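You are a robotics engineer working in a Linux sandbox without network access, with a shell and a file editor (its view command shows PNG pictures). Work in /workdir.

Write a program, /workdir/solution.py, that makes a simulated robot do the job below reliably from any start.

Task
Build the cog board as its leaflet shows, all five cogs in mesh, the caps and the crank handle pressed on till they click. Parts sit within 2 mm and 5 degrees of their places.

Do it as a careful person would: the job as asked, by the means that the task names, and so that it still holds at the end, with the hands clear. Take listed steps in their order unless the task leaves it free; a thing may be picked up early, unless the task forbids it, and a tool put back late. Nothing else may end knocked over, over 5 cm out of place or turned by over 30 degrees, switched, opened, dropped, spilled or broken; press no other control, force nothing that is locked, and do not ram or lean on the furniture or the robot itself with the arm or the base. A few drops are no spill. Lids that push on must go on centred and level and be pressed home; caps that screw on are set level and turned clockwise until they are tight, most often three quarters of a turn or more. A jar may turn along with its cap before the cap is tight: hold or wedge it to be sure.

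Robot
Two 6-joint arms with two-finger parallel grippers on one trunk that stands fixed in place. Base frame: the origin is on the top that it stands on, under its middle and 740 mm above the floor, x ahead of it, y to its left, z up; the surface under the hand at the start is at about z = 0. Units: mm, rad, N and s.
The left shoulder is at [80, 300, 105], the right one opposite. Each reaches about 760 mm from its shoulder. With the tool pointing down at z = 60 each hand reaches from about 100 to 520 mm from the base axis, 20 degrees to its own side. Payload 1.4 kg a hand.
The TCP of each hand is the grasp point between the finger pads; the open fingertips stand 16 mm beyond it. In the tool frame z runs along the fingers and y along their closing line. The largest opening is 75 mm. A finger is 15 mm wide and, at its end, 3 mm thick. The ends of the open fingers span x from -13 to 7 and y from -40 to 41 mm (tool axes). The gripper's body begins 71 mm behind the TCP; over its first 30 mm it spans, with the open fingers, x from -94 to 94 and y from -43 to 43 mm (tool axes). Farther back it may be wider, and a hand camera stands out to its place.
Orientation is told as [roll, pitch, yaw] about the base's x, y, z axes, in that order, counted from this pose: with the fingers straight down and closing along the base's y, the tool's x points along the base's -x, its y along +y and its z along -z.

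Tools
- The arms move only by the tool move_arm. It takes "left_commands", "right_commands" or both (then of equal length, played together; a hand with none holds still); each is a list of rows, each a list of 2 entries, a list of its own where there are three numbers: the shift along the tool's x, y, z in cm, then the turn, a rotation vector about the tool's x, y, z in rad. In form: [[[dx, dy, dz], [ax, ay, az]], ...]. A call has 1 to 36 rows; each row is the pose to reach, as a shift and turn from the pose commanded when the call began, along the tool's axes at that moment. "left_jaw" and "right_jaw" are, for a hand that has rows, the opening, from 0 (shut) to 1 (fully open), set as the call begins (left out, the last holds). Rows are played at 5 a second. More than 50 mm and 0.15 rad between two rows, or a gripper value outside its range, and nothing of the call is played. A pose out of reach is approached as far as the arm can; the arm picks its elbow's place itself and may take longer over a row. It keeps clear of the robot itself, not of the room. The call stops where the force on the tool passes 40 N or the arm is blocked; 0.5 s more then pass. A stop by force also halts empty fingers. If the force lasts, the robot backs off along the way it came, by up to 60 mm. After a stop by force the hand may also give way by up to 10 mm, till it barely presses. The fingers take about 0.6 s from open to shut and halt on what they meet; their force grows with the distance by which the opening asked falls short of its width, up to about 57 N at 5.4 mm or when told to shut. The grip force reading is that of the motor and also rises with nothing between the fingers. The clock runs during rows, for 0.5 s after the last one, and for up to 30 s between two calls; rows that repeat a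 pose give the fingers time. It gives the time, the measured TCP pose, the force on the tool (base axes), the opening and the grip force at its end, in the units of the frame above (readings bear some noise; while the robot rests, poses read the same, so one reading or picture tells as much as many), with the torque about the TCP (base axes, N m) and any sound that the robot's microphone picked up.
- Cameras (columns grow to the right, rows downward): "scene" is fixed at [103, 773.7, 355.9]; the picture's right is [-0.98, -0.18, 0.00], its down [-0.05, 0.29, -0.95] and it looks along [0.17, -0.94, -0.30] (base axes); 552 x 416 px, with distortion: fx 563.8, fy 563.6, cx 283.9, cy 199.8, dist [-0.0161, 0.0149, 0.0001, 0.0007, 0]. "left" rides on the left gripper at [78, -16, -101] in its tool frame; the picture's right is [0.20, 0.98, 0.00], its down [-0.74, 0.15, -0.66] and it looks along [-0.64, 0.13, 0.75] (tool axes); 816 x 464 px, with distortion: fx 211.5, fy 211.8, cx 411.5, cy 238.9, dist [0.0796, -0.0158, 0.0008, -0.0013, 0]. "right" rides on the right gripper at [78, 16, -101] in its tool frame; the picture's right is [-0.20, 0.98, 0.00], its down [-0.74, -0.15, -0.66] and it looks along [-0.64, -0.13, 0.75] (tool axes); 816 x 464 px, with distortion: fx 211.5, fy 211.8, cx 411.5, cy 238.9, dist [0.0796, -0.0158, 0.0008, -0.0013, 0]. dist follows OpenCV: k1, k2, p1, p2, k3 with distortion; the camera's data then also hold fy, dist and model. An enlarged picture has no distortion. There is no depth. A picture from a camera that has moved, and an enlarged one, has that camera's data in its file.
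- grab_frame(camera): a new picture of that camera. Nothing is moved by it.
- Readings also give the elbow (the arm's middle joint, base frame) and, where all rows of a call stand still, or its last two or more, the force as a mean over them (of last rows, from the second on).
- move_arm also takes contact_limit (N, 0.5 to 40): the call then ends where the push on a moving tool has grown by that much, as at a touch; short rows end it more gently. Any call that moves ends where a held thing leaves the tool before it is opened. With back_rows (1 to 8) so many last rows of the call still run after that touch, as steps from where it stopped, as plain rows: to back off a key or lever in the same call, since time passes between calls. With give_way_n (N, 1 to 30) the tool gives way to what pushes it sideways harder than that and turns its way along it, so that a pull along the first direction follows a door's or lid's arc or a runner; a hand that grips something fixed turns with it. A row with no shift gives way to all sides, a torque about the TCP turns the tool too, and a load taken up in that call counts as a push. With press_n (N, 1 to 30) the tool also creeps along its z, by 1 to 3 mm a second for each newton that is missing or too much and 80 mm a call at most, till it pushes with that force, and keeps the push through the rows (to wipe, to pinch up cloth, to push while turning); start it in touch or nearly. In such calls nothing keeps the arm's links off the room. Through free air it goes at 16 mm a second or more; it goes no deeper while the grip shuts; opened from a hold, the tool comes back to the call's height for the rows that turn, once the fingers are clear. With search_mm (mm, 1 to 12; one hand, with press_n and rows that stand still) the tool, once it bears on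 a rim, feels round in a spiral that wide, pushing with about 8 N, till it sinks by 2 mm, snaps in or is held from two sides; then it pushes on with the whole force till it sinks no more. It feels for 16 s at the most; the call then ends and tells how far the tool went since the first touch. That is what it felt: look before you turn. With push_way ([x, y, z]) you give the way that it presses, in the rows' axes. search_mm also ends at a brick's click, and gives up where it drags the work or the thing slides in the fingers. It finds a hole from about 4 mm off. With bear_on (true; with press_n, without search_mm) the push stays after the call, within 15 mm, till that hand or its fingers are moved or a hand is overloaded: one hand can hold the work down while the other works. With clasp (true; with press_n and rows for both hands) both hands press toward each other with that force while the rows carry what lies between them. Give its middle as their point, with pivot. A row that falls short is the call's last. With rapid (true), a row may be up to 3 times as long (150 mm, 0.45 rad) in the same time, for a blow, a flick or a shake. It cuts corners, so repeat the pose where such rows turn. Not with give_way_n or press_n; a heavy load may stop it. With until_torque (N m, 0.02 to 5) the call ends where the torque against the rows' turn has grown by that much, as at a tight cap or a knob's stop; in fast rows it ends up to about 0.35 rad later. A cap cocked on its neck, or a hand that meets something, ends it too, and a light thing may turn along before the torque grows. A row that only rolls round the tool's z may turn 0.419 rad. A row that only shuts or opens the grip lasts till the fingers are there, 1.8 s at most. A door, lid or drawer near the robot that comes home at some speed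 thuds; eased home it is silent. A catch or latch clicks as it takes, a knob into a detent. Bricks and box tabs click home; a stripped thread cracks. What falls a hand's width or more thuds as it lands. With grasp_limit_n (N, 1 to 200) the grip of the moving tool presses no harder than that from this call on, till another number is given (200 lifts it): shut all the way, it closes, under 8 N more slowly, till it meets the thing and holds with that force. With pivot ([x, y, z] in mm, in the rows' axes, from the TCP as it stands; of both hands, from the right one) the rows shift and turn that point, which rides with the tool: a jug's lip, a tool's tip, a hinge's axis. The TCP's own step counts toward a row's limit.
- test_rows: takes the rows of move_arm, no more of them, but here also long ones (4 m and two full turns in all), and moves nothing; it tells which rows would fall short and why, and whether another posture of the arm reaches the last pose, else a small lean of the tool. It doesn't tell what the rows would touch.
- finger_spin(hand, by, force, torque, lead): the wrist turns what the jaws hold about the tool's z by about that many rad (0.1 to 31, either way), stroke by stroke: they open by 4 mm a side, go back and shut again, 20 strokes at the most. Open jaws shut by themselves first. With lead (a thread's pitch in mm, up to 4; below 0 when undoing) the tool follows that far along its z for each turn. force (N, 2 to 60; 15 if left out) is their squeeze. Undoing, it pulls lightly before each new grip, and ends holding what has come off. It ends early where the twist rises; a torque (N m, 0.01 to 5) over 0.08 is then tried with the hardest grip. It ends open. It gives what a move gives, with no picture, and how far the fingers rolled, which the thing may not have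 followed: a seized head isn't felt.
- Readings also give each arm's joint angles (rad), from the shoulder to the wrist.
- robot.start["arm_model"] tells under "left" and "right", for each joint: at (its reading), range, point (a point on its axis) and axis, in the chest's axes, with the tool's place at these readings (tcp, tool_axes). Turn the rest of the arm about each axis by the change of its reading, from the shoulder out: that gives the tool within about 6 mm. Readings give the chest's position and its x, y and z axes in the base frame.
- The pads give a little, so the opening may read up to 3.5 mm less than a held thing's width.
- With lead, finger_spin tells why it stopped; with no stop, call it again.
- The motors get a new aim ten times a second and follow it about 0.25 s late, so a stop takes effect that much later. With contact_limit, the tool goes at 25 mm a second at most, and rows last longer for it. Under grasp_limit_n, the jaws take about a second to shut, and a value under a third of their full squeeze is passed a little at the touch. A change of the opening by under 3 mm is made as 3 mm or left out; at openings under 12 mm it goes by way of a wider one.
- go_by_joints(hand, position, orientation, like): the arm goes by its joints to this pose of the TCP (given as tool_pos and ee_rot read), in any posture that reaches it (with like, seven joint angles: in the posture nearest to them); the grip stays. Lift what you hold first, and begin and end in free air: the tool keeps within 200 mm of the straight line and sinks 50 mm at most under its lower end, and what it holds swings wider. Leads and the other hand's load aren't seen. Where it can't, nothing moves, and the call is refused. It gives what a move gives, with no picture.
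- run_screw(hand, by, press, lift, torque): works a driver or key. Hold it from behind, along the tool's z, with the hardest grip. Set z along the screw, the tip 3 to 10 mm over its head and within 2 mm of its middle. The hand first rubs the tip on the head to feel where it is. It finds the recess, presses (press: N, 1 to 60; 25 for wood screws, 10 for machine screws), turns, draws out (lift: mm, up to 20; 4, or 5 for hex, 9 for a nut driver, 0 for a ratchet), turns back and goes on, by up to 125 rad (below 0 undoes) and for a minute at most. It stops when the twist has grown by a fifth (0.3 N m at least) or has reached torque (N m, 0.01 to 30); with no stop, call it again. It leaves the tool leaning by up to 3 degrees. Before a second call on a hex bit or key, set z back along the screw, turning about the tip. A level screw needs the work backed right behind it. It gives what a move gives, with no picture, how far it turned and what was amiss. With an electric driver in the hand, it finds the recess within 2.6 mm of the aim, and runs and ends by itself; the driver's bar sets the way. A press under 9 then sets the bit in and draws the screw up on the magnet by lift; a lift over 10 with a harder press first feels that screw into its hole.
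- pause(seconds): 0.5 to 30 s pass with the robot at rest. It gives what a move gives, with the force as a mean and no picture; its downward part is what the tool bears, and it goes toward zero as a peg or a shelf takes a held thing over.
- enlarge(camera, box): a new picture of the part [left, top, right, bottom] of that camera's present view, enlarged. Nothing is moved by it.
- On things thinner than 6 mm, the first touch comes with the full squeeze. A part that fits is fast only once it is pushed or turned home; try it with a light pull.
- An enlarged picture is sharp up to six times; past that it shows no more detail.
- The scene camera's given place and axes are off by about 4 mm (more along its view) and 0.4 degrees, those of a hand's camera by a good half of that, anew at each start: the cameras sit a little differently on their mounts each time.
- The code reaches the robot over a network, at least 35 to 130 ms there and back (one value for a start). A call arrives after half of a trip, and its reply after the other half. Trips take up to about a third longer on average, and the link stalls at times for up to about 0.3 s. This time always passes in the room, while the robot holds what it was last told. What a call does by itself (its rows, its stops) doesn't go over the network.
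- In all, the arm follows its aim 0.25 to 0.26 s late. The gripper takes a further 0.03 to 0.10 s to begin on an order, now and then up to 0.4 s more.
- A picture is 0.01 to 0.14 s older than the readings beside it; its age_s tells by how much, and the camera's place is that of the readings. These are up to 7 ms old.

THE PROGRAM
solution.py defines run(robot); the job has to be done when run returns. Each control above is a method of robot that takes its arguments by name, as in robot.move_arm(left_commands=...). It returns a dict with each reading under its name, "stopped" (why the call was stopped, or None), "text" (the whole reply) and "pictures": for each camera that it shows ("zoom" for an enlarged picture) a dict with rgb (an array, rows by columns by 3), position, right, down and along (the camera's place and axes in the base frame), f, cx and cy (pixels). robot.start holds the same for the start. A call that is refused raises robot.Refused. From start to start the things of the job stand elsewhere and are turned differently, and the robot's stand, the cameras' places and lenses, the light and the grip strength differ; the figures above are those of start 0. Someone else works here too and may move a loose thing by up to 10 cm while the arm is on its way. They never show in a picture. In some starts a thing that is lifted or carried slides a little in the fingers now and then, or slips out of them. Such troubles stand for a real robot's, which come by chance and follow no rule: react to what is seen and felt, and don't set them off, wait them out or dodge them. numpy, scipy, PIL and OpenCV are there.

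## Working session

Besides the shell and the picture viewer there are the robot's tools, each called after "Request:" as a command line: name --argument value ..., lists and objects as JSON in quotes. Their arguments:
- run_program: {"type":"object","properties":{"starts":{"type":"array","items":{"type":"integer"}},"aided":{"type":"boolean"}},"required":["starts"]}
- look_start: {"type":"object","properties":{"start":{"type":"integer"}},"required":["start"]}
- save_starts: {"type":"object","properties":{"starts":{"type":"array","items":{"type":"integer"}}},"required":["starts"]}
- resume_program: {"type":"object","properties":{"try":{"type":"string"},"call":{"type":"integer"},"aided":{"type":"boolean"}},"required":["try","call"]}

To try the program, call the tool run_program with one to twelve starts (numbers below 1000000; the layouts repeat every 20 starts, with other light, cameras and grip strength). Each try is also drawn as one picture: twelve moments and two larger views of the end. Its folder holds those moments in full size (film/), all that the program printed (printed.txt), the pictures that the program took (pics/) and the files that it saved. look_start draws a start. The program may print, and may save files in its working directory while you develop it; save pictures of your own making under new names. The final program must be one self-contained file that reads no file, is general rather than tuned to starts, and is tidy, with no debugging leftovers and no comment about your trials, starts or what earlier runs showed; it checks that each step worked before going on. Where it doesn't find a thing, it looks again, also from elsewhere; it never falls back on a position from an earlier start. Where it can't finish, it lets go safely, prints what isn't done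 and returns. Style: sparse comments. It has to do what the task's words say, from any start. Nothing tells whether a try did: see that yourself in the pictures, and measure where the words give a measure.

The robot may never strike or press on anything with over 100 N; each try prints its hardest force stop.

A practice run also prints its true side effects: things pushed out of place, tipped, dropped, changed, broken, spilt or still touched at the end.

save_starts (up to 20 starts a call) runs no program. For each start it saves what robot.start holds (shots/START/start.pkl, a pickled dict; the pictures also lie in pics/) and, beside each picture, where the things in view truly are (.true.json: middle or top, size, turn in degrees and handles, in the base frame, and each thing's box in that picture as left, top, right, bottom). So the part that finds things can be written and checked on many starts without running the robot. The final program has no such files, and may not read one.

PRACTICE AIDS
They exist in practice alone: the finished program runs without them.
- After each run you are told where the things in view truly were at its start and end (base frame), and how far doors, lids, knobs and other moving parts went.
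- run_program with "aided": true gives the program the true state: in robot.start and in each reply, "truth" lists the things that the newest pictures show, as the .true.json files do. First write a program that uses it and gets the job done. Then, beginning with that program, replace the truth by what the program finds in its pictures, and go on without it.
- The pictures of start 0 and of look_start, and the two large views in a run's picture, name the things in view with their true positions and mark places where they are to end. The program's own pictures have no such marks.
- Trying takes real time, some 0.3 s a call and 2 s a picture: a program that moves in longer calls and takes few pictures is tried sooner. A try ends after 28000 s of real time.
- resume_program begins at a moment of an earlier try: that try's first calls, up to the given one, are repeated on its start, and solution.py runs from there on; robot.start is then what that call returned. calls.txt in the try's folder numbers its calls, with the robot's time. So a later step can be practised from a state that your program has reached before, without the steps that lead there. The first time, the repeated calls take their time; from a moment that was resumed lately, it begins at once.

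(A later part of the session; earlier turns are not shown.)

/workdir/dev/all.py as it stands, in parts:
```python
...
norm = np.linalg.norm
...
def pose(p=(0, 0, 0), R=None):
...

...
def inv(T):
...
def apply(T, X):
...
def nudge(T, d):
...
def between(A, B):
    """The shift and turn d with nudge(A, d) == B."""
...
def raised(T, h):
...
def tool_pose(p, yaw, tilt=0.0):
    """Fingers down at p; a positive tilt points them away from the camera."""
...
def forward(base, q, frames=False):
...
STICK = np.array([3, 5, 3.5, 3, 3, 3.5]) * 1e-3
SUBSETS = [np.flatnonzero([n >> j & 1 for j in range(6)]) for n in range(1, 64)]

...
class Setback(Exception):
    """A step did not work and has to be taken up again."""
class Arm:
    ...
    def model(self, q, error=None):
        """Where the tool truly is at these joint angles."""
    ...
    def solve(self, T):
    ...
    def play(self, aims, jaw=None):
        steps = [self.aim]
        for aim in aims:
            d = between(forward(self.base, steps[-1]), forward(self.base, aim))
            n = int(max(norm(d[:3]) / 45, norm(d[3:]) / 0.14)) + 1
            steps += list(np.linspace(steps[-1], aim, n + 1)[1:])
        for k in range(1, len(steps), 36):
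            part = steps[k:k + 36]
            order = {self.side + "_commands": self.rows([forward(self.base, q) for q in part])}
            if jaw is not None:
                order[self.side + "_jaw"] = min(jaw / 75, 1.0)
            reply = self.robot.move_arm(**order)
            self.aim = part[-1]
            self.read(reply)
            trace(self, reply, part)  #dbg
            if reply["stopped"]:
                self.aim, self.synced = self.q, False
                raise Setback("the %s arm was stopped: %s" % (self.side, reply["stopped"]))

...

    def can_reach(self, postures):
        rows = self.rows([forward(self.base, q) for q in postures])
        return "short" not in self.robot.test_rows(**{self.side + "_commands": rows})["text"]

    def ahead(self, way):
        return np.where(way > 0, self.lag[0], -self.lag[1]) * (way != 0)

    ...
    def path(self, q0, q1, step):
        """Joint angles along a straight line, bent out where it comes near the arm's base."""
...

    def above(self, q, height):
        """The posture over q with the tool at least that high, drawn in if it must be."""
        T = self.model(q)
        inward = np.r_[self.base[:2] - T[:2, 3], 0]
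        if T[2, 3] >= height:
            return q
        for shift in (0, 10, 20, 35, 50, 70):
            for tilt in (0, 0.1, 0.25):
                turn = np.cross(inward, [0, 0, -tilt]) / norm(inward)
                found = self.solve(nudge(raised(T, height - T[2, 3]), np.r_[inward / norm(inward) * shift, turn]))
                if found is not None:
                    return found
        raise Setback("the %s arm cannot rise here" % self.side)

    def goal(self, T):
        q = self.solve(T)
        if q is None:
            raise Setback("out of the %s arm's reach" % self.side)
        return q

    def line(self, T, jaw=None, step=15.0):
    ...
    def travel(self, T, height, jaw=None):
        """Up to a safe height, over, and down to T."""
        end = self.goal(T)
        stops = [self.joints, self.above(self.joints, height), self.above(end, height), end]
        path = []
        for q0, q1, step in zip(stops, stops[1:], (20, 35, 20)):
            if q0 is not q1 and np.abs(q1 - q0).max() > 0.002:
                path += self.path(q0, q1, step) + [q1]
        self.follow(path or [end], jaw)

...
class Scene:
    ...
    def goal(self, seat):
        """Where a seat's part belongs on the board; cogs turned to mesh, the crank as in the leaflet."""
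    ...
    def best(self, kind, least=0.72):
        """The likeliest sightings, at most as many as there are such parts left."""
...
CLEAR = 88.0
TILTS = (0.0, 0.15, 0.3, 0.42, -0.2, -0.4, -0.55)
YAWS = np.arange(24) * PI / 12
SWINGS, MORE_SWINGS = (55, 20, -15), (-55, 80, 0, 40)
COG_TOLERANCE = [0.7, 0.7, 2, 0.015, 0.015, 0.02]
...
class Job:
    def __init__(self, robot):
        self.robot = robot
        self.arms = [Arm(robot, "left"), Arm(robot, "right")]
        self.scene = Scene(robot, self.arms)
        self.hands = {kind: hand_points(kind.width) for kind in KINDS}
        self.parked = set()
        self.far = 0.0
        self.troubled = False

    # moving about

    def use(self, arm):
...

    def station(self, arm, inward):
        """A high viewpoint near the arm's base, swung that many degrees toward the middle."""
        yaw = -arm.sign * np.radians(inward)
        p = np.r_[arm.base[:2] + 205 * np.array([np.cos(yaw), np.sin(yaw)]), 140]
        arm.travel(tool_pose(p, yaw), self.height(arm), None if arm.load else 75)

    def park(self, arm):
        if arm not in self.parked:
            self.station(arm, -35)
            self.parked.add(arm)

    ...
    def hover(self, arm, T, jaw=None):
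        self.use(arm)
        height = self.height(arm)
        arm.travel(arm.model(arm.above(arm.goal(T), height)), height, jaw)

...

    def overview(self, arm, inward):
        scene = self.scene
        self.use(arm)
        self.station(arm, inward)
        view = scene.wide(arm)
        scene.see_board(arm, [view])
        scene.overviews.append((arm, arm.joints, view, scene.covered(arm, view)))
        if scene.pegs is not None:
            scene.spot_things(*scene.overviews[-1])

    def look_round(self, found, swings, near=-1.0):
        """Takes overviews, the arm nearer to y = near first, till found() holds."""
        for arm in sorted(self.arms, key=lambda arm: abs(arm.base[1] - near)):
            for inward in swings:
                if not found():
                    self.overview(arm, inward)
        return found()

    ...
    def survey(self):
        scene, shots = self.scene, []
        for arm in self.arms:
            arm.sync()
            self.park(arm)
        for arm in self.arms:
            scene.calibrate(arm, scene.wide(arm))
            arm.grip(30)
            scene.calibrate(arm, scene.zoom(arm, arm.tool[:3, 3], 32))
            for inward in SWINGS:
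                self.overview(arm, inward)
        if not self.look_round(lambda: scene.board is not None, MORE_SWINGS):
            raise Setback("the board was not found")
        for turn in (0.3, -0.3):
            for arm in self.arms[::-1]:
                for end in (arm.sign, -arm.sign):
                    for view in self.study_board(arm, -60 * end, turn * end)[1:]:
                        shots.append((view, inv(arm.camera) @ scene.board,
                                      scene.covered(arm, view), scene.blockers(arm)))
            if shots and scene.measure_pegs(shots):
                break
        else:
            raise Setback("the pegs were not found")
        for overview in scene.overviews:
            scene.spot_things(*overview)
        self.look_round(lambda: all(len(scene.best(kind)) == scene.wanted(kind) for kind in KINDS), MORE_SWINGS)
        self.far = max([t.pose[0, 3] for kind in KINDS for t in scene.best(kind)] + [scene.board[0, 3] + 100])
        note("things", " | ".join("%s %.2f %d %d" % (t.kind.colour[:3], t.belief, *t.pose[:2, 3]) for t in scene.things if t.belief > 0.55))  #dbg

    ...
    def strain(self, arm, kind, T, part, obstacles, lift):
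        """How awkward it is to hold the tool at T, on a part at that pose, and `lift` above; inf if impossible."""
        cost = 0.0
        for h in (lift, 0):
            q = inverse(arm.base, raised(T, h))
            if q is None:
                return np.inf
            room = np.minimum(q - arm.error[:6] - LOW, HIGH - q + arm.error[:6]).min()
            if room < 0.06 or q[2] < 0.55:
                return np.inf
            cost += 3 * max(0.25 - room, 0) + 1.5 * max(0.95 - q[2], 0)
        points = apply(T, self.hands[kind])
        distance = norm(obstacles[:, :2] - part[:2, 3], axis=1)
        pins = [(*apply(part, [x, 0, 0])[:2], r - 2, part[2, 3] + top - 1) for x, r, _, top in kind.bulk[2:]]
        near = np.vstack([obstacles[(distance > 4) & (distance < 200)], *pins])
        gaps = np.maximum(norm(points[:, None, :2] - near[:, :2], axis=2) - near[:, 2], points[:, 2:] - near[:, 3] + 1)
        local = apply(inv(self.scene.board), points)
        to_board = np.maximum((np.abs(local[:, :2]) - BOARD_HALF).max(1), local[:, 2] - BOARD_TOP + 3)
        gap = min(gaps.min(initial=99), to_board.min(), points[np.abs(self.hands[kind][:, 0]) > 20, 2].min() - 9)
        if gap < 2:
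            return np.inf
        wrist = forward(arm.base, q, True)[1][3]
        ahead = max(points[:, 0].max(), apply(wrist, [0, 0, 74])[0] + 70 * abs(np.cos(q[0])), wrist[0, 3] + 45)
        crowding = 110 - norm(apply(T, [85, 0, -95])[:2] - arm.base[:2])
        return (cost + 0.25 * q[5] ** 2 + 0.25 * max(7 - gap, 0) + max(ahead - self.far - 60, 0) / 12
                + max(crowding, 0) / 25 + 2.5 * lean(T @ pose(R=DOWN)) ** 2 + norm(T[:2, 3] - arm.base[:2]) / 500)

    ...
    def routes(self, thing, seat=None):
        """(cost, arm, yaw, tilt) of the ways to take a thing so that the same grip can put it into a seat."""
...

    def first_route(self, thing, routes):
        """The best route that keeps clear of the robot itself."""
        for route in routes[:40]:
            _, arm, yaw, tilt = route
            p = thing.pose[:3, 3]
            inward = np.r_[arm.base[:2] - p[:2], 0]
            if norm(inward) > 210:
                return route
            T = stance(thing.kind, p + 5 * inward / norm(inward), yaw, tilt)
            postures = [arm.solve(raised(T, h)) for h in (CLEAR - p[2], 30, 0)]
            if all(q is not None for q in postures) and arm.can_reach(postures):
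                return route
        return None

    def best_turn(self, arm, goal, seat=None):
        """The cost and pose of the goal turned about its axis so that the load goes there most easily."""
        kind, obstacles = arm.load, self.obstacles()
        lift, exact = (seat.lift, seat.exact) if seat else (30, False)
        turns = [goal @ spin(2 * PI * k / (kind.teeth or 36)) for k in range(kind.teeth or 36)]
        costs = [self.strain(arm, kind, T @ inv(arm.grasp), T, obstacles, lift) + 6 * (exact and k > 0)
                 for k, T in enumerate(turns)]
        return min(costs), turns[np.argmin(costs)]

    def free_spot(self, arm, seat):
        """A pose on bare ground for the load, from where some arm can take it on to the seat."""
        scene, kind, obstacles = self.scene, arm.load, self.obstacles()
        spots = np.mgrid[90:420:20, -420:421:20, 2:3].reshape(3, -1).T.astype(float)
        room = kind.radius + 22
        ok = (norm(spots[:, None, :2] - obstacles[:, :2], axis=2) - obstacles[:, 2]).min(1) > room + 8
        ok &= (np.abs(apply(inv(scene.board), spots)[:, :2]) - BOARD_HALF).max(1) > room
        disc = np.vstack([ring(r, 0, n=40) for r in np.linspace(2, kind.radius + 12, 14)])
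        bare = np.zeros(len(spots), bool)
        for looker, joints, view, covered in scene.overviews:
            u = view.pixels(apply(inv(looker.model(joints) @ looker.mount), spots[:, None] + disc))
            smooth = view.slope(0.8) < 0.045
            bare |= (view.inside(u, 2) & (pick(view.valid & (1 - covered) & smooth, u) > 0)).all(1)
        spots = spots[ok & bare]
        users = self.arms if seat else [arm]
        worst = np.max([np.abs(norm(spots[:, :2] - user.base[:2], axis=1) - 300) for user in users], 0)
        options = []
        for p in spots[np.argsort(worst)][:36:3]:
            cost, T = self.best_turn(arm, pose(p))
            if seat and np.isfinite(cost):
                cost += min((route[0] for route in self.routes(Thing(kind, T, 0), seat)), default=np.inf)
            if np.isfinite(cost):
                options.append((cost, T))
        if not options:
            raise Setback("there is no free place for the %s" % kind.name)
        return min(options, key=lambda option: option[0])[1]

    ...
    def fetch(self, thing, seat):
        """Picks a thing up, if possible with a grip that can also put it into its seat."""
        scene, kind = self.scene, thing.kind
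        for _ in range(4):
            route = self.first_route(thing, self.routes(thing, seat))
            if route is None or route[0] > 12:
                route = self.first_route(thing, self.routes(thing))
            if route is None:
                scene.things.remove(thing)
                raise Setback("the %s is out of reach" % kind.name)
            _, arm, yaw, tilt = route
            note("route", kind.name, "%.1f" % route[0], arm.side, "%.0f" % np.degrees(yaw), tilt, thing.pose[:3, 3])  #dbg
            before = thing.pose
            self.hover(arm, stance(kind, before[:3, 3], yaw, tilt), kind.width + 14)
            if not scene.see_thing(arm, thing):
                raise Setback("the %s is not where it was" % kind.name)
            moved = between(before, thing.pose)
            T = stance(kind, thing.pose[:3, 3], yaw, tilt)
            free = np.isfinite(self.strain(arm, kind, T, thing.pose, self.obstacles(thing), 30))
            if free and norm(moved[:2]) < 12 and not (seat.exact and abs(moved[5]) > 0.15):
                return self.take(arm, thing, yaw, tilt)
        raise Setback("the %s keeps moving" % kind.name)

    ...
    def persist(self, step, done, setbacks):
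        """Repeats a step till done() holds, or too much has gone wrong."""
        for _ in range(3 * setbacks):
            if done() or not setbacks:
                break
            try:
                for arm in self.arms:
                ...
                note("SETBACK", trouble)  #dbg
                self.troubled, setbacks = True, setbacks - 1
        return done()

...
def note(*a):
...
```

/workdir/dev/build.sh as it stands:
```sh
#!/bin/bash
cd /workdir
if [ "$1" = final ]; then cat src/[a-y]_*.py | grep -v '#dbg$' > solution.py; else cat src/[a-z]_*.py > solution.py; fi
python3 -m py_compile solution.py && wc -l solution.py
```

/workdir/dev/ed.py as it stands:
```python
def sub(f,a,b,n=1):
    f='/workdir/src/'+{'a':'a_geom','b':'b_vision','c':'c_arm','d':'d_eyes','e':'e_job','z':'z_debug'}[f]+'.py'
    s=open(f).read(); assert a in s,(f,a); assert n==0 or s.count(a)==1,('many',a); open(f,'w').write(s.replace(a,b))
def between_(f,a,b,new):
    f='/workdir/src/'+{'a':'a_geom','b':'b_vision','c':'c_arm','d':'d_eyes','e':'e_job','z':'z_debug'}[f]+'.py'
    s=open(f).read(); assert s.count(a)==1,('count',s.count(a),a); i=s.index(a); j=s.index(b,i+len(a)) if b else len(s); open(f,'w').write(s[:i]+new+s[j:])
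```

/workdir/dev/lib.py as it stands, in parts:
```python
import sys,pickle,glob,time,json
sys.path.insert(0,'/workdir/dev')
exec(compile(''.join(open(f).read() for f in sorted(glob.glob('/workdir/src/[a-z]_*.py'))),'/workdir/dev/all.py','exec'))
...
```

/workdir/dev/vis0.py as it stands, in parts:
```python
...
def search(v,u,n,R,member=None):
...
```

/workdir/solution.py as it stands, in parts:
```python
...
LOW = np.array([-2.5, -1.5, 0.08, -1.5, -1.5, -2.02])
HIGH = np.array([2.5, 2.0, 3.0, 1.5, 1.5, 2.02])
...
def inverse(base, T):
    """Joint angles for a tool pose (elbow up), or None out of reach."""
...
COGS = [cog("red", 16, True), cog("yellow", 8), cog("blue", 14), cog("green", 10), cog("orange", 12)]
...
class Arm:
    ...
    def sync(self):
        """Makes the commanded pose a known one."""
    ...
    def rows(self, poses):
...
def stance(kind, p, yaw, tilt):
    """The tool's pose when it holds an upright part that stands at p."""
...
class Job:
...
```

View /tmp/m.png

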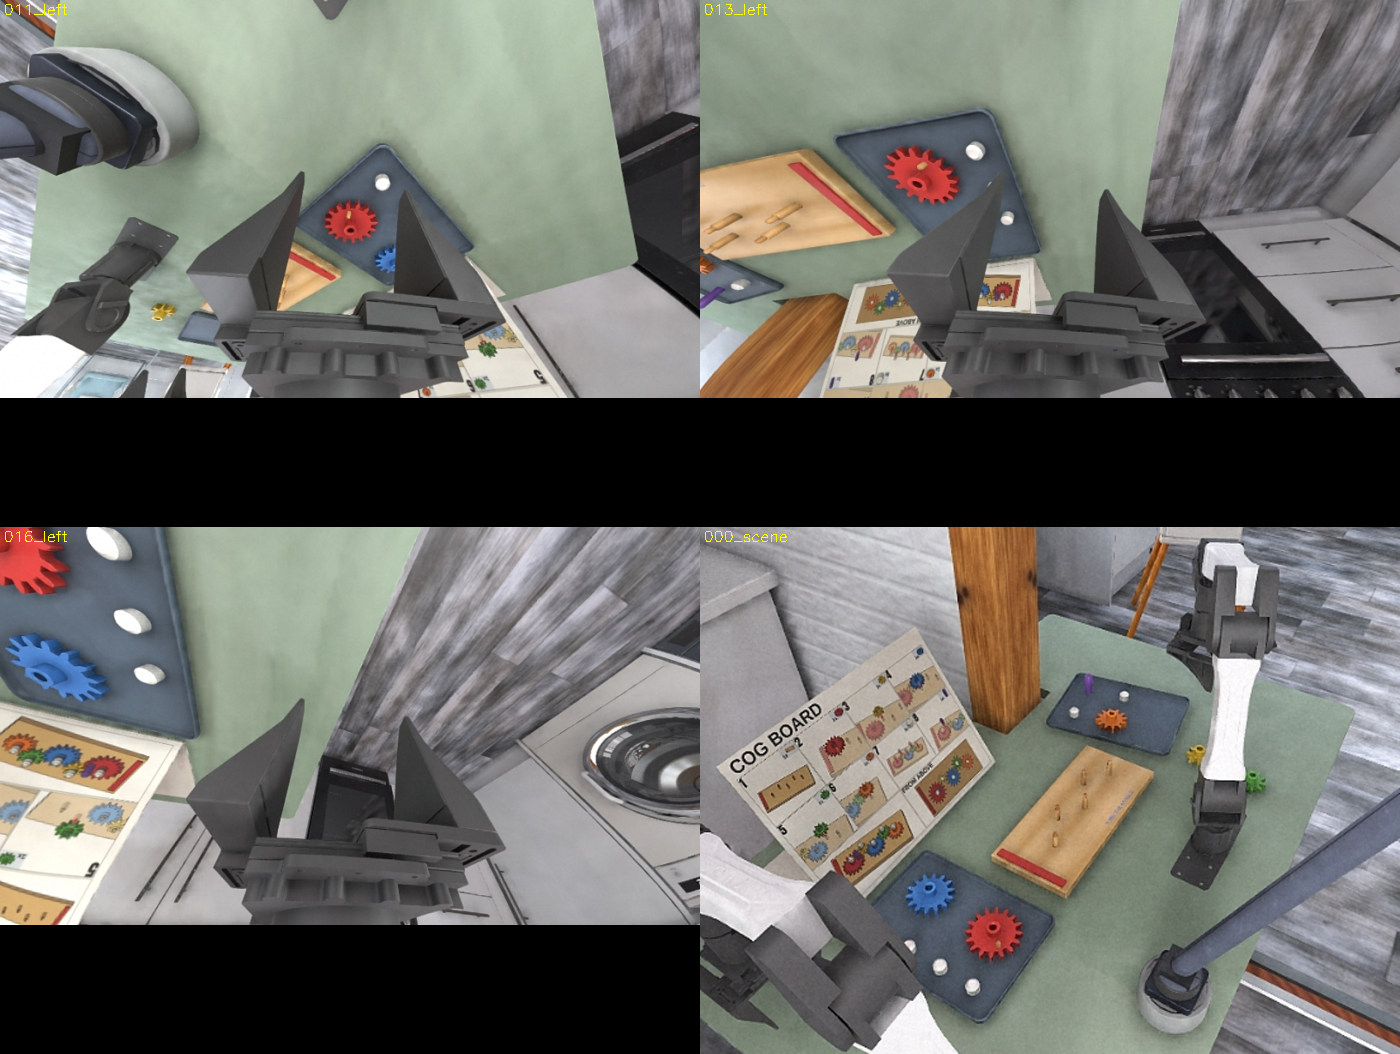

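```bash
cd /workdir/dev && cat > /tmp/ed3.py <<'EOF'
import sys; sys.path.insert(0,'/workdir/dev')
from ed import *
sub('e','SWINGS, MORE_SWINGS = (55, 20, -15), (-55, 80, 0, 40)','''STATIONS = (55, 0), (20, 0), (-15, 0)
MORE_STATIONS = (35, -70), (-20, -70), (-60, 0), (-65, -70), (75, 0), (0, 70)''')
sub('e','MORE_SWINGS','MORE_STATIONS',0)
sub('e','''            for inward in SWINGS:
                self.overview(arm, inward)''','''            for station in STATIONS:
                self.overview(arm, *station)''')
sub('e','''        for swings in (SWINGS, MORE_STATIONS):
            self.look_round(lambda: scene.best(kind), swings,''','''        for stations in (STATIONS, MORE_STATIONS):
            self.look_round(lambda: scene.best(kind), stations,''')
sub('e','def look_round(self, found, swings, near','def look_round(self, found, stations, near')
sub('e','''            for inward in swings:
                if not found():
                    self.overview(arm, inward)''','''            for station in stations:
                if not found():
                    self.overview(arm, *station)''')
sub('e','''    def overview(self, arm, inward):
        scene = self.scene
        self.use(arm)
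        self.station(arm, inward)''','''    def overview(self, arm, swing, turn=0):
        scene = self.scene
        self.use(arm)
        self.station(arm, swing, turn)''')
between_('e','    def station(self','    def park(','''    def station(self, arm, swing, turn=0):
        """Goes to a high viewpoint near the arm's base, arm and hand turned so many degrees toward the middle."""
        swing, turn = -arm.sign * np.radians([swing, turn])
        p = np.r_[arm.base[:2] + 205 * np.array([np.cos(swing), np.sin(swing)]), 140]
        arm.travel(tool_pose(p, swing + turn), self.height(arm), None if arm.load else 75)

''')
sub('e','''        self.use(arm)
        height = self.height(arm)
''','''        self.use(arm)
        self.tried, height = [(arm, T)], self.height(arm)
''')
sub('e','''        self.troubled = False

''','''        self.troubled, self.tried, self.failed = False, [], []

''')
sub('e','''                self.troubled, setbacks = True, setbacks - 1''','''                self.troubled, setbacks = True, setbacks - 1
                self.tried, self.failed = [], self.failed + self.tried''')
sub('e','''        cost = 0.0
        for h in (lift, 0):''','''        if norm(T[:2, 3] - arm.base[:2] * [1, -1]) < 180:
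            return np.inf
        cost = sum(1.5 * np.exp(-np.sum((between(F, T) / [80, 80, 80, 0.4, 0.4, 0.4]) ** 2))
                   for user, F in self.failed if user is arm)
        for h in (lift, 0):''')
sub('e','np.mgrid[90:420:20, -420:421:20, 2:3]','np.mgrid[90:420:20, -280:281:20, 2:3]')
sub('e','''            if all(q is not None for q in postures) and arm.can_reach(postures):''','''            note("testing", arm.side, "%.1f %.0f" % (route[0], np.degrees(yaw)), tilt, postures[-1])  #dbg
            if all(q is not None for q in postures) and arm.can_reach(postures):''')
EOF
python3 /tmp/ed3.py && ./build.sh
```

```text
1729 solution.py
```

Request:
run_program --starts '[10,15,12]'

```text
start 10: the program ran to its end; ended at 503 s after 551 calls; force stops 0; side effects: none; picture: runs/014_start10/film.png
truly, at the start (base frame, mm): cog board middle [290.0, 20.0, 29.0], turned -90.0 degrees; red cog middle [275.0, 300.0, 17.0], turned 142.0 degrees; yellow cog middle [138.0, -244.0, 13.0], turned 91.0 degrees; blue cog middle [405.0, 295.0, 17.0], turned 68.0 degrees; orange cog middle [355.0, -265.0, 17.0], turned -6.0 degrees; white peg cap middle [250.0, 387.0, 13.0], turned -90.0 degrees; white peg cap middle [310.0, 387.0, 13.0], turned -90.0 degrees; white peg cap middle [370.0, 387.0, 13.0], turned -90.0 degrees; white peg cap middle [355.0, -355.0, 13.0], turned -90.0 degrees; white peg cap middle [438.0, -260.0, 13.0], turned -90.0 degrees; purple crank handle middle [438.0, -350.0, 27.0], turned -90.0 degrees; small cog tray middle [350.0, -305.0, 6.0], turned -90.0 degrees; big cog tray middle [340.0, 325.0, 6.0], turned -90.0 degrees; cog board leaflet middle [588.0, 153.0, 133.0], turned -91.0 degrees
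truly, at the end (base frame, mm): cog board middle [290.0, 20.0, 29.0], turned -90.0 degrees; red cog middle [281.0, 111.0, 34.0], turned -90.0 degrees; yellow cog middle [138.0, -244.0, 13.0], turned 91.0 degrees; blue cog middle [405.0, 295.0, 17.0], turned 68.0 degrees; green cog middle [254.0, -288.0, 17.0], turned 85.0 degrees; orange cog middle [355.0, -265.0, 17.0], turned -6.0 degrees; white peg cap middle [250.0, 387.0, 13.0], turned -90.0 degrees; white peg cap middle [310.0, 387.0, 13.0], turned -90.0 degrees; white peg cap middle [370.0, 387.0, 13.0], turned -90.0 degrees; white peg cap middle [355.0, -355.0, 13.0], turned -90.0 degrees; white peg cap middle [438.0, -260.0, 13.0], turned -90.0 degrees; purple crank handle middle [438.0, -350.0, 27.0], turned -90.0 degrees; big cog tray middle [340.0, 325.0, 6.0], turned -90.0 degrees; small cog tray middle [350.0, -305.0, 6.0], turned -90.0 degrees; cog board leaflet middle [588.0, 153.0, 133.0], turned -91.0 degrees
the yellow cog is out of reach
the yellow cog is out of reach
the yellow cog is out of reach
the yellow cog is out of reach
the yellow cog is out of reach
the yellow cog is out of reach
the yellow cog is out of reach
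the yellow cog is out of reach
Not done: yellow cog, blue cog, green cog, orange cog, cap over the red cog, cap over the yellow cog, cap over the blue cog, cap over the green cog, cap over the orange cog, handle
calls 551 cpu 44

start 15: the program ran to its end; ended at 283 s after 558 calls; force stops 0; side effects: none; picture: runs/014_start15/film.png
truly, at the start (base frame, mm): cog board middle [290.0, 20.0, 29.0], turned -90.0 degrees; red cog middle [275.0, 300.0, 17.0], turned 142.0 degrees; yellow cog middle [282.0, -335.0, 17.0], turned 86.0 degrees; blue cog middle [405.0, 295.0, 17.0], turned 68.0 degrees; green cog middle [156.0, -264.0, 13.0], turned 86.0 degrees; orange cog middle [365.0, -237.0, 17.0], turned -5.0 degrees; white peg cap middle [250.0, 387.0, 13.0], turned -90.0 degrees; white peg cap middle [310.0, 387.0, 13.0], turned -90.0 degrees; white peg cap middle [370.0, 387.0, 13.0], turned -90.0 degrees; white peg cap middle [367.0, -327.0, 13.0], turned -89.0 degrees; white peg cap middle [448.0, -230.0, 13.0], turned -89.0 degrees; purple crank handle middle [450.0, -320.0, 27.0], turned -89.0 degrees; small cog tray middle [361.0, -277.0, 6.0], turned -89.0 degrees; big cog tray middle [340.0, 325.0, 6.0], turned -90.0 degrees; cog board leaflet middle [588.0, 125.0, 133.0], turned -91.0 degrees
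truly, at the end (base frame, mm): cog board middle [290.0, 20.0, 29.0], turned -90.0 degrees; red cog middle [281.0, 111.0, 34.0], turned -90.0 degrees; yellow cog middle [310.0, 57.0, 34.0], turned -164.0 degrees; blue cog middle [282.0, 9.0, 34.0], turned 22.0 degrees; green cog middle [156.0, -264.0, 13.0], turned 86.0 degrees; orange cog middle [365.0, -237.0, 17.0], turned -5.0 degrees; white peg cap middle [250.0, 387.0, 13.0], turned -90.0 degrees; white peg cap middle [310.0, 387.0, 13.0], turned -90.0 degrees; white peg cap middle [370.0, 387.0, 13.0], turned -90.0 degrees; white peg cap middle [367.0, -327.0, 13.0], turned -89.0 degrees; white peg cap middle [448.0, -230.0, 13.0], turned -89.0 degrees; purple crank handle middle [450.0, -320.0, 27.0], turned -89.0 degrees; big cog tray middle [340.0, 325.0, 6.0], turned -90.0 degrees; small cog tray middle [361.0, -277.0, 6.0], turned -89.0 degrees
the green cog is out of reach
the green cog is out of reach
the green cog is out of reach
the green cog is out of reach
the green cog is out of reach
the green cog is out of reach
the green cog is out of reach
the green cog is out of reach
Not done: green cog, orange cog, cap over the red cog, cap over the yellow cog, cap over the blue cog, cap over the green cog, cap over the orange cog, handle
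calls 558 cpu 20

start 12: the program ran to its end; ended at 429 s after 355 calls; force stops 0; side effects: none; picture: runs/014_start12/film.png
truly, at the start (base frame, mm): cog board middle [290.0, -130.0, 29.0], turned -90.0 degrees; red cog middle [275.0, 150.0, 17.0], turned 142.0 degrees; yellow cog middle [127.0, -404.0, 13.0], turned 144.0 degrees; blue cog middle [405.0, 145.0, 17.0], turned 68.0 degrees; green cog middle [272.0, -479.0, 17.0], turned -86.0 degrees; orange cog middle [365.0, -408.0, 17.0], turned -12.0 degrees; white peg cap middle [250.0, 237.0, 13.0], turned -90.0 degrees; white peg cap middle [310.0, 237.0, 13.0], turned -90.0 degrees; white peg cap middle [370.0, 237.0, 13.0], turned -90.0 degrees; white peg cap middle [355.0, -498.0, 13.0], turned -96.0 degrees; white peg cap middle [448.0, -412.0, 13.0], turned -96.0 degrees; purple crank handle middle [438.0, -502.0, 27.0], turned -96.0 degrees; big cog tray middle [340.0, 175.0, 6.0], turned -90.0 degrees; small cog tray middle [356.0, -448.0, 6.0], turned -96.0 degrees; cog board leaflet middle [607.0, -9.0, 133.0], turned -92.0 degrees
truly, at the end (base frame, mm): cog board middle [230.0, -142.0, 29.0], turned -89.0 degrees; red cog middle [218.0, -52.0, 34.0], turned -89.0 degrees; yellow cog middle [249.0, -104.0, 34.0], turned -118.0 degrees; blue cog middle [222.0, -154.0, 34.0], turned 22.0 degrees; green cog middle [255.0, -205.0, 34.0], turned -76.0 degrees; orange cog middle [229.0, -254.0, 34.0], turned -19.0 degrees; white peg cap middle [219.0, -52.0, 57.0], turned -158.0 degrees; white peg cap middle [249.0, -105.0, 57.0], turned -139.0 degrees; white peg cap middle [222.0, -154.0, 57.0], turned -148.0 degrees; white peg cap middle [229.0, -254.0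, 57.0], turned -83.0 degrees; white peg cap middle [256.0, -205.0, 57.0], turned 15.0 degrees; purple crank handle middle [219.0, -78.0, 56.0], turned 63.0 degrees; small cog tray middle [356.0, -448.0, 6.0], turned -96.0 degrees; big cog tray middle [340.0, 175.0, 6.0], turned -90.0 degrees
The cog board is built.
calls 355 cpu 21
```

```bash
cd /workdir && for s in 10 15; do grep "testing\|things" runs/014_start$s/log.txt | head -22 | cut -c1-250; done; grep "testing\|route yel" runs/014_start12/log.txt; python3 - <<'EOF'
import pickle,collections
for s in (10,15):
    st,calls=pickle.load(open('/workdir/runs/014_start%d/rec.pkl'%s,'rb'))
    t=[o['text'] for n,k,o in calls if n=='test_rows']
    for x in t[:5]: print(s,x[:420])
EOF
```

```text
[39 57s] things red 1.10 276 301 | blu 1.01 409 297 | gre 1.02 256 -289 | ora 0.92 356 -263 | whi 0.97 250 389 | whi 1.04 311 389 | whi 1.10 372 388 | whi 1.06 359 -355 | whi 0.98 446 -258 | pur 0.98 444 -350 | yel 0.83 138 -242
[69 95s] testing right 2.2 330 0.30 [ 0.68 -0.76  2.65  1.19 -0.29 -1.18]
[69 95s] testing right 2.3 105 0.30 [ 0.49 -0.73  2.64  1.22  0.28  1.33]
[69 95s] testing right 2.5 90 0.30 [ 0.5  -0.77  2.65  1.17  0.25  1.05]
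[70 95s] testing right 2.6 315 0.30 [ 0.68 -0.72  2.63  1.24 -0.31 -1.46]
[70 95s] testing right 2.6 105 0.15 [ 0.73 -0.68  2.63  1.18  0.13  1.09]
[70 95s] testing right 2.6 120 0.30 [ 0.49 -0.68  2.62  1.27  0.29  1.61]
[70 95s] testing right 2.7 345 0.30 [ 0.66 -0.8   2.66  1.15 -0.25 -0.9 ]
[71 95s] testing right 2.7 330 0.15 [ 0.45 -0.68  2.63  1.16 -0.14 -0.96]
[72 95s] testing right 2.8 315 0.15 [ 0.43 -0.69  2.63  1.2  -0.16 -1.21]
[72 95s] testing right 2.9 120 0.15 [ 0.75 -0.69  2.63  1.22  0.14  1.34]
[72 95s] testing right 2.9 330 0.42 [ 0.89 -0.77  2.66  1.24 -0.43 -1.4 ]
[72 95s] testing right 3.0 90 0.42 [ 0.29 -0.81  2.67  1.21  0.39  1.26]
[72 95s] testing right 3.0 105 0.42 [ 0.27 -0.72  2.64  1.27  0.41  1.56]
[72 95s] testing right 3.1 300 0.30 [ 0.68 -0.67  2.62  1.3  -0.31 -1.74]
[72 95s] testing right 3.1 345 0.42 [ 0.87 -0.87  2.69  1.18 -0.39 -1.09]
[73 95s] testing right 3.1 300 0.15 [ 0.42 -0.7   2.63  1.24 -0.17 -1.46]
[73 95s] testing right 3.2 135 0.15 [ 0.76 -0.7   2.63  1.26  0.14  1.6 ]
[73 95s] testing right 3.2 135 0.30 [ 0.5  -0.64  2.61  1.32  0.28  1.87]
[73 95s] testing right 3.2 90 0.15 [ 0.71 -0.67  2.63  1.14  0.1   0.85]
[74 95s] testing right 3.3 75 0.30 [ 0.51 -0.81  2.67  1.13  0.2   0.77]
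[75 95s] testing right 3.4 345 0.15 [ 0.47 -0.67  2.63  1.13 -0.12 -0.73]
[36 49s] things red 1.09 276 298 | blu 0.98 410 296 | whi 1.00 312 388 | whi 1.02 375 391 | ora 1.02 367 -235 | whi 0.92 251 388 | whi 1.08 453 -227 | whi 0.68 446 -577 | pur 0.98 459 -323 | yel 1.06 288 -338 | gre 0.91 158 -263 | whi 0.96 377 -331 |
[125 161s] testing right 1.5 90 0.00 [ 0.76 -0.61  2.61  1.1   0.03  0.8 ]
[126 161s] testing right 1.6 315 0.15 [ 0.22 -0.75  2.63  1.13 -0.1  -1.01]
[127 161s] testing right 1.6 300 0.00 [-0.05 -0.67  2.63  1.14  0.02 -1.01]
[128 161s] testing right 1.6 90 0.15 [ 0.57 -0.74  2.63  1.12  0.16  0.99]
[129 161s] testing right 1.6 105 0.00 [ 0.83 -0.66  2.63  1.13  0.03  0.99]
[130 161s] testing right 1.7 300 0.15 [ 0.2  -0.76  2.64  1.18 -0.12 -1.26]
[131 161s] testing right 1.7 285 0.00 [-0.1  -0.73  2.65  1.18  0.02 -1.22]
[131 161s] testing right 1.8 105 0.15 [ 0.59 -0.75  2.63  1.16  0.17  1.23]
[132 161s] testing right 1.8 315 0.00 [ 0.02 -0.62  2.62  1.11  0.02 -0.81]
[133 161s] testing right 1.8 120 0.00 [ 0.89 -0.72  2.65  1.17  0.03  1.2 ]
[134 161s] testing right 1.9 315 0.30 [ 0.5  -0.81  2.64  1.18 -0.26 -1.28]
[135 161s] testing right 1.9 90 0.30 [ 0.3  -0.82  2.65  1.17  0.31  1.24]
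[136 161s] testing right 2.0 285 0.15 [ 0.2  -0.77  2.64  1.22 -0.13 -1.51]
[136 161s] testing right 2.0 270 0.00 [-0.12 -0.8   2.67  1.23  0.02 -1.46]
[136 161s] testing right 2.1 120 0.15 [ 0.6  -0.76  2.64  1.21  0.18  1.48]
[136 161s] testing right 2.1 135 0.00 [ 0.92 -0.78  2.66  1.21  0.03  1.43]
[136 161s] testing right 2.1 300 0.30 [ 0.5  -0.76  2.63  1.23 -0.27 -1.56]
[136 161s] testing right 2.1 75 0.15 [ 0.54 -0.73  2.63  1.09  0.13  0.76]
[137 161s] testing right 2.2 75 0.30 [ 0.31 -0.86  2.66  1.13  0.27  0.96]
[138 161s] testing right 2.2 105 0.30 [ 0.3  -0.77  2.63  1.22  0.33  1.52]
[138 161s] testing right 2.3 75 0.00 [ 0.69 -0.57  2.59  1.07  0.03  0.61]
[66 87s] testing right 1.3 240 0.00 [-1.33 -0.46  2.54  1.03  0.05 -0.77]
[67 87s] testing right 1.3 0 0.00 [-0.81 -0.44  2.53  1.04  0.06  0.81]
[68 87s] route yellow cog 1.3 right 0 0.00 [ 131.04 -407.      2.  ]
[180 221s] testing left 1.3 0 0.15 [-0.3  -0.2   2.41  0.77  0.05  0.29]
10 right hand would fall short: row 1, 2, 3 (row 1: the arm would meet the robot's body; short by 49.0 mm and 0.559 rad; no clear posture reaches the last pose from here)
10 right hand would fall short: row 1, 2, 3 (row 1: the arm would meet the robot's body; short by 5.0 mm and 0.017 rad; no clear posture reaches the last pose from here; it does with the tool turned by [0.14, 0.506, -0.017] rad about the base axes)
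10 right hand would fall short: row 1, 2, 3 (row 1: the arm would meet the robot's body; short by 32.0 mm and 0.035 rad; no clear posture reaches the last pose from here)
10 right hand would fall short: row 2, 3 (row 2: the arm would meet the robot's body; short by 51.0 mm and 0.0 rad; no clear posture reaches the last pose from here)
10 right hand would fall short: row 1, 2, 3 (row 1: the arm would meet the robot's body; short by 51.0 mm and 0.576 rad; no clear posture reaches the last pose from here)
15 right hand would fall short: row 1, 2, 3 (row 1: the arm would meet the robot's body; short by 39.0 mm and 0.454 rad; no clear posture reaches the last pose from here; it does with the tool turned by [-0.367, 0.367, 0.017] rad about the base axes)
15 right hand would fall short: row 1, 2, 3 (row 1: the arm would meet the robot's body; short by 25.0 mm and 0.035 rad; no clear posture reaches the last pose from here)
15 right hand would fall short: row 1, 2, 3 (row 1: the arm would meet the robot's body; short by 33.0 mm and 0.087 rad; no clear posture reaches the last pose from here; it does with the tool turned by [-0.262, 0.454, 0.0] rad about the base axes)
15 right hand would fall short: row 1, 2, 3 (row 1: the arm would meet the robot's body; short by 32.0 mm and 0.384 rad; no clear posture reaches the last pose from here; it does with the tool turned by [-0.367, 0.367, 0.07] rad about the base axes)
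15 right hand would fall short: row 1, 2, 3 (row 1: the arm would meet the robot's body; short by 50.0 mm and 0.628 rad; no clear posture reaches the last pose from here; it does with the tool turned by [-0.14, 0.506, 0.035] rad about the base axes)
```

```bash
cd /workdir && cat src/[a-e]_*.py > solution.py && cat >> solution.py <<'EOF'

def note(*a): pass
def trace(*a): pass
def run(robot):
    import re, pickle
    job = Job(robot); arm = job.arms[1]; arm.sync(); job.station(arm, 0)
    out = []
    rs = np.arange(200, 55, -5)
    for b in (0.5, -1.0):
      for h in (0, 40, 86):
        for tilt in (0.42, 0.2, 0, -0.2, -0.35, -0.5, -0.65):
            for yaw in (np.radians([-120, -105, -90, -75, -60, -45, -30, -15, 0, 15, 30, 45, 60, 75, 90, 105, 120]) if b > 0 else np.radians([-90, -45, 0, 45, 90])):
                Ts = [stance(COGS[1], [60 + r * np.cos(b), -300 + r * np.sin(b), h], b + yaw, tilt) for r in rs]
                qs = [inverse(arm.base, T) for T in Ts]
                ok = [q is not None and (q > LOW).all() and (q < HIGH).all() for q in qs]
                Ts = [T for T, o in zip(Ts, ok) if o]
                if not Ts: continue
                text = robot.test_rows(right_commands=arm.rows(Ts))["text"]
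                out.append((b, h, tilt, yaw, rs[ok], np.array(qs, object)[ok], text))
    pickle.dump(out, open("map.pkl", "wb")); print(len(out))
EOF
```

```text
(no output)
```

Request:
run_program --starts '[10]'

```text
start 10: the program ran to its end; ended at 28 s after 424 calls; force stops 0; side effects: none; picture: runs/015_start10/film.png
truly, at the start (base frame, mm): cog board middle [290.0, 20.0, 29.0], turned -90.0 degrees; red cog middle [275.0, 300.0, 17.0], turned 142.0 degrees; yellow cog middle [138.0, -244.0, 13.0], turned 91.0 degrees; blue cog middle [405.0, 295.0, 17.0], turned 68.0 degrees; orange cog middle [355.0, -265.0, 17.0], turned -6.0 degrees; white peg cap middle [250.0, 387.0, 13.0], turned -90.0 degrees; white peg cap middle [310.0, 387.0, 13.0], turned -90.0 degrees; white peg cap middle [370.0, 387.0, 13.0], turned -90.0 degrees; white peg cap middle [355.0, -355.0, 13.0], turned -90.0 degrees; white peg cap middle [438.0, -260.0, 13.0], turned -90.0 degrees; purple crank handle middle [438.0, -350.0, 27.0], turned -90.0 degrees; small cog tray middle [350.0, -305.0, 6.0], turned -90.0 degrees; big cog tray middle [340.0, 325.0, 6.0], turned -90.0 degrees; cog board leaflet middle [588.0, 153.0, 133.0], turned -91.0 degrees
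truly, at the end (base frame, mm): cog board middle [290.0, 20.0, 29.0], turned -90.0 degrees; red cog middle [275.0, 300.0, 17.0], turned 142.0 degrees; yellow cog middle [138.0, -244.0, 13.0], turned 91.0 degrees; blue cog middle [405.0, 295.0, 17.0], turned 68.0 degrees; green cog middle [254.0, -288.0, 17.0], turned 85.0 degrees; orange cog middle [355.0, -265.0, 17.0], turned -6.0 degrees; white peg cap middle [250.0, 387.0, 13.0], turned -90.0 degrees; white peg cap middle [310.0, 387.0, 13.0], turned -90.0 degrees; white peg cap middle [370.0, 387.0, 13.0], turned -90.0 degrees; white peg cap middle [355.0, -355.0, 13.0], turned -90.0 degrees; white peg cap middle [438.0, -260.0, 13.0], turned -90.0 degrees; purple crank handle middle [438.0, -350.0, 27.0], turned -90.0 degrees; big cog tray middle [340.0, 325.0, 6.0], turned -90.0 degrees; small cog tray middle [350.0, -305.0, 6.0], turned -90.0 degrees; cog board leaflet middle [588.0, 153.0, 133.0], turned -91.0 degrees
422
```

```bash
cd /workdir && cat > dev/m1.py <<'EOF'
import pickle,re,numpy as np,collections
out=pickle.load(open('/workdir/runs/015_start10/map.pkl','rb'))
T=collections.defaultdict(dict); S=[]
for b,h,tilt,yaw,rs,qs,text in out:
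    m=re.search(r'short: row ([\d, ]+)',text)
    bad=[int(x)-1 for x in m.group(1).replace(',',' ').split()] if m else []
    good=[k for k in range(len(rs)) if k not in bad]
    first=min([k for k in bad if k>=min(good)],default=len(rs)) if good else 0
    T[b,h,tilt][round(np.degrees(yaw))]=('%4d%s'%(rs[first-1],'*' if first==len(rs) else ' ') if good else '   - ')
    for k in range(len(rs)):
        if good and min(good)<=k<=first: S.append((np.array(qs[k],float),k<first))
for key in sorted(T,key=lambda k:(-k[0],k[1],-k[2])):
    ys=range(-120,121,15) if key[0]>0 else range(-90,91,45)
    print('%4.1f %2d %5.2f'%key,''.join(T[key].get(y,'     ') for y in ys))
pickle.dump(S,open('/workdir/dev/selfcol.pkl','wb'))
print(collections.Counter(re.sub(r'[\d.,-]+','',o[-1])[:110].replace('  ','') for o in out).most_common(6))
EOF
python3 dev/m1.py
```

```text
 0.5  0  0.42       190* 130  135  140  130  120  180    -    -  180  130  140  135  135  190*     
 0.5  0  0.20    -  135  130  135  130  120  115  155  190  185  165  130  130  135  135  140    - 
 0.5  0  0.00  150  135  130  130  120  100   85  130  160  160  155  115  120  130  130  135  155 
 0.5  0 -0.20  150  135  130  120  105   80   80  110  135  140  135  120  110  120  135  150  150 
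 0.5  0 -0.35  145  135  125  110   90   70   75   95  115  120  120  115  110  120  135  160  185 
 0.5  0 -0.50  140  130  120  100   75   65   65   85   95  100  105  105  110  120  140  160  190 
 0.5  0 -0.65  135  130  110   85   75   65   60*  75   80   85   90  100  110  120  140  160  190 
 0.5 40  0.42       190* 125  130  135  120  105  160  200  195  165  125  135  135  125  190*     
 0.5 40  0.20    -  125  125  130  125  110   95  120  170  170  150  115  125  130  125  125    - 
 0.5 40  0.00  145  130  125  125  115  100   85  100  135  140  130  105  115  125  125  130  145 
 0.5 40 -0.20  150  130  125  120  110   90   80   80  110  110  105   95  105  115  120  130  150 
 0.5 40 -0.35  150  130  120  115  100   90   75   75   95  100  100   95  100  110  120  130  155 
 0.5 40 -0.50  150  130  120  110   95   85   70   65   85   90   90   95   95  110  120  130  150 
 0.5 40 -0.65  150  130  115  105   95   80   65   65   75   85   90   95  100  100  120  155  185 
 0.5 86  0.42       190* 145* 120* 105   90   80   70  155  155   85   95  105  120* 145* 190*     
 0.5 86  0.20       135* 110* 110  105   95   85   70  105  105   85  100  105  110  110* 135*     
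 0.5 86  0.00  125* 115  110  110  105  100   85   70   90   90   85  100  105  110  110  110* 125*
 0.5 86 -0.20  120* 110* 110  105  105  100   90*  85*  85*  85*  90* 100  105  105  105* 110* 125 
 0.5 86 -0.35  130  115* 115* 115* 115* 125*                          125* 115* 115* 115* 115* 130 
 0.5 86 -0.50  140  125* 125* 135*                                              135* 125* 125* 140 
 0.5 86 -0.65  145  130* 145*                                                        145* 130* 140 
-1.0  0  0.42  145  150    -  130  150 
-1.0  0  0.20  150  145  185  130  145 
-1.0  0  0.00  150  140  160  115  140 
-1.0  0 -0.20  155  135  135  120  130 
-1.0  0 -0.35  155  130  115  115  125 
-1.0  0 -0.50  155  130  100  105  125 
-1.0  0 -0.65  155  130  100   95  120 
-1.0 40  0.42  130  130    -  125  125 
-1.0 40  0.20  130  130  165  115  130 
-1.0 40  0.00  130  130  135  105  130 
-1.0 40 -0.20  130  130  105   95  130 
-1.0 40 -0.35  130  130  105   90  130 
-1.0 40 -0.50  130  130  105   85  125 
-1.0 40 -0.65  135  130  105   85  125 
-1.0 86  0.42  145*  90  155   95  145*
-1.0 86  0.20  110*  95  105  100  110*
-1.0 86  0.00  110  100   90  100  110 
-1.0 86 -0.20  105* 100   85* 100  105*
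-1.0 86 -0.35  115* 125*      125* 115*
-1.0 86 -0.50  125*                125*
-1.0 86 -0.65  145*                145*
[('every row is in reach', 62), ("right hand would fall short: row (row : the arm would meet the robot's body; short bymm andr", 46), ("right hand would fall short: row(row : the arm would meet the robot's body; short bymm and", 28), ("right hand would fall short: row (row : the arm would meet the robot's body; short bymm andrad", 28), ("right hand would fall short: row(row : the arm would meet the robot's body; short bymm andrad; no cl", 23), ("right hand would fall short: row(row : the arm would meet the robot's body; short bymm andrad; no clear ", 21)]
```

```bash
cd /workdir/dev && cat > m2.py <<'EOF'
from lib import *
from scipy.optimize import least_squares
S=pickle.load(open('selfcol.pkl','rb'))
base=np.array([60,-300,105.])
B=[]
for (q0,ok0),(q1,ok1) in zip(S,S[1:]):
    if ok0 and not ok1: B.append((q0+q1)/2)
B=np.array(B); print(len(B))
Ts=np.array([forward(base,q) for q in B]); Ts[:,:3,3]-=[60,-300,0]
Tall=np.array([forward(base,q) for q,ok in S if ok]); Tall[:,:3,3]-=[60,-300,0]
s=np.linspace(-1,1,9)[:,None]
def clear(p,Ts):
    cam=p[:3][None]; rail=np.array([p[4],0,p[5]])+s*[0,p[6],0]
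    out=[]
    for P,R in ((cam,p[3]),(rail,p[7])):
        X=np.einsum('nij,kj->nki',Ts[:,:3,:3],P)+Ts[:,None,:3,3]
        d=np.sqrt((X[...,0]-p[9])**2+np.maximum(np.abs(X[...,1])-p[10],0)**2+np.maximum(X[...,2]-p[8],0)**2).min(1)-R
        out.append(d)
    return np.min(out,0),np.argmin(out,0)
best=None
rng=np.random.default_rng(0)
for k in range(12):
    p0=np.array([78,16,-101,80,0,-86,60,70,110,0,5.])+rng.normal(0,10,11)
    r=least_squares(lambda p:np.r_[clear(p,Ts)[0],0.2*np.minimum(clear(p,Tall[::5])[0],0)],p0,loss='soft_l1',f_scale=2)
    if best is None or r.cost<best.cost: best=r
p=best.x; d,w=clear(p,Ts); print(p,best.cost,np.percentile(d,[1,10,25,50,75,90,99]),np.bincount(w))
bb=np.arctan2(Ts[:,1,3],Ts[:,0,3])
for m in (bb>0,bb<0): print(np.percentile(d[m],[1,10,25,50,75,90,99]))
EOF
python3 m2.py
```

```text
352
[101.56  27.75 -67.97  54.79 -24.69 -39.67  11.12 110.94  88.71   2.33  20.33] 3900.4404983489594 [-16.56 -10.2   -5.92  -0.02   5.36  11.58  29.15] [ 53 299]
[-17.   -10.95  -5.83  -0.19   4.55   8.15  28.17]
[-13.14  -9.07  -6.06   1.01  10.83  18.82  29.15]
```

```bash
cd /workdir/dev && cat > /tmp/ed4.py <<'EOF'
import sys; sys.path.insert(0,'/workdir/dev')
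from ed import *
between_('c','    def above(self','    def goal(self','''    def above(self, q, height):
        """The posture over q with the tool at least that high, kept away from the edges of the reach."""
        T = self.model(q)
        if T[2, 3] >= height:
            return q
        out = (T[:3, 3] - self.base) * [1, 1, 0]
        r = norm(out)
        least = np.clip(150 - r, 0, 1.5 * max(height - LOW_LIFT, 0))
        for shift in least + np.sign(250 - r) * np.array([0, 10, 20, 35, 50, 70]):
            for tilt in (0, 0.1, 0.25, 0.45):
                change = np.r_[out * shift, np.cross(out, [0, 0, tilt])] / r
                found = self.solve(nudge(raised(T, height - T[2, 3]), change))
                if found is not None:
                    return found
        raise Setback("the %s arm cannot rise here" % self.side)

    def climb(self, q, height):
        return [q, self.above(q, min(height, LOW_LIFT)), self.above(q, height)]

''')
sub('c','''        stops = [self.joints, self.above(self.joints, height), self.above(end, height), end]
        path = []
        for q0, q1, step in zip(stops, stops[1:], (20, 35, 20)):
            if q0 is not q1 and np.abs''','''        stops = self.climb(self.joints, height) + self.climb(end, height)[::-1]
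        path = []
        for q0, q1, step in zip(stops, stops[1:], (20, 20, 35, 20, 20)):
            if np.abs''')
between_('c','    def can_reach(self','    def ahead(self','''    def can_reach(self, T, spare):
        """Whether the tool can come down to T, and `spare` nearer to the base, without meeting the robot."""
        inward = (self.base - T[:3, 3]) * [1, 1, 0]
        if norm(inward) > 230:
            return True
        q = self.solve(pose(inward * spare / norm(inward)) @ T)
        if q is None:
            return False
        rows = self.rows([forward(self.base, posture) for posture in self.climb(q, T[2, 3] + 80)[::-1]])
        return "short" not in self.robot.test_rows(**{self.side + "_commands": rows})["text"]

''')
sub('c','SUBSETS = [','LOW_LIFT = 68.0\nSUBSETS = [')
sub('c','''            if reply["stopped"]:
                self.aim, self.synced = self.q, False
                raise Setback("the %s arm was stopped: %s" % (self.side, reply["stopped"]))''','''            if reply["stopped"] or "out of reach" in self.text:
                self.aim, self.synced = self.q, False
                raise Setback("the %s arm was stopped: %s" % (self.side, reply["stopped"] or "out of reach"))''')
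between_('e','    def first_route(self','    def best_turn(','''    def first_route(self, thing, routes):
        """The best route that keeps clear of the robot itself, with room to spare if there is any."""
        for spare in (14, 6):
            for route in routes:
                _, arm, yaw, tilt = route
                if arm.can_reach(stance(thing.kind, thing.pose[:3, 3], yaw, tilt), spare):
                    return route
        return None

''')
sub('e','''        return min(costs), turns[np.argmin(costs)]
''','''        for k in np.argsort(costs):
            if np.isinf(costs[k]) or arm.can_reach(turns[k] @ inv(arm.grasp), 8):
                return costs[k], turns[k]
        return np.inf, goal
''')
sub('e','''        crowding = 110 - norm(apply(T, [85, 0, -95])[:2] - arm.base[:2])
''','''        bulges = apply(T, [(100, -28 * arm.sign, -68), (-25, 0, -40)]) - arm.base
        crowding = ([70, 135] - np.hypot(norm(bulges[:, :2], axis=1), np.maximum(bulges[:, 2] + 16, 0))).max()
''')
sub('e','max(crowding, 0) / 25','max(crowding, 0) / 10')
sub('e','''            route = self.first_route(thing, self.routes(thing, seat))
            if route is None or route[0] > 12:
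                route = self.first_route(thing, self.routes(thing))
''','''            direct = [route for route in self.routes(thing, seat) if route[0] < 12]
            route = self.first_route(thing, direct) or self.first_route(thing, self.routes(thing))
''')
sub('e','''            if free and norm(moved[:2]) < 12 and not (seat.exact and abs(moved[5]) > 0.15):''',
'''            if free and norm(moved[:2]) < 12 and not (seat.exact and abs(moved[5]) > 0.15) and arm.can_reach(T, 5):''')
sub('e','TILTS = (0.0, 0.15, 0.3, 0.42, -0.2, -0.4, -0.55)','TILTS = (0.0, 0.15, 0.3, 0.42, -0.2, -0.35, -0.5, -0.62)')
EOF
python3 /tmp/ed4.py && ./build.sh
```

```text
1739 solution.py
```

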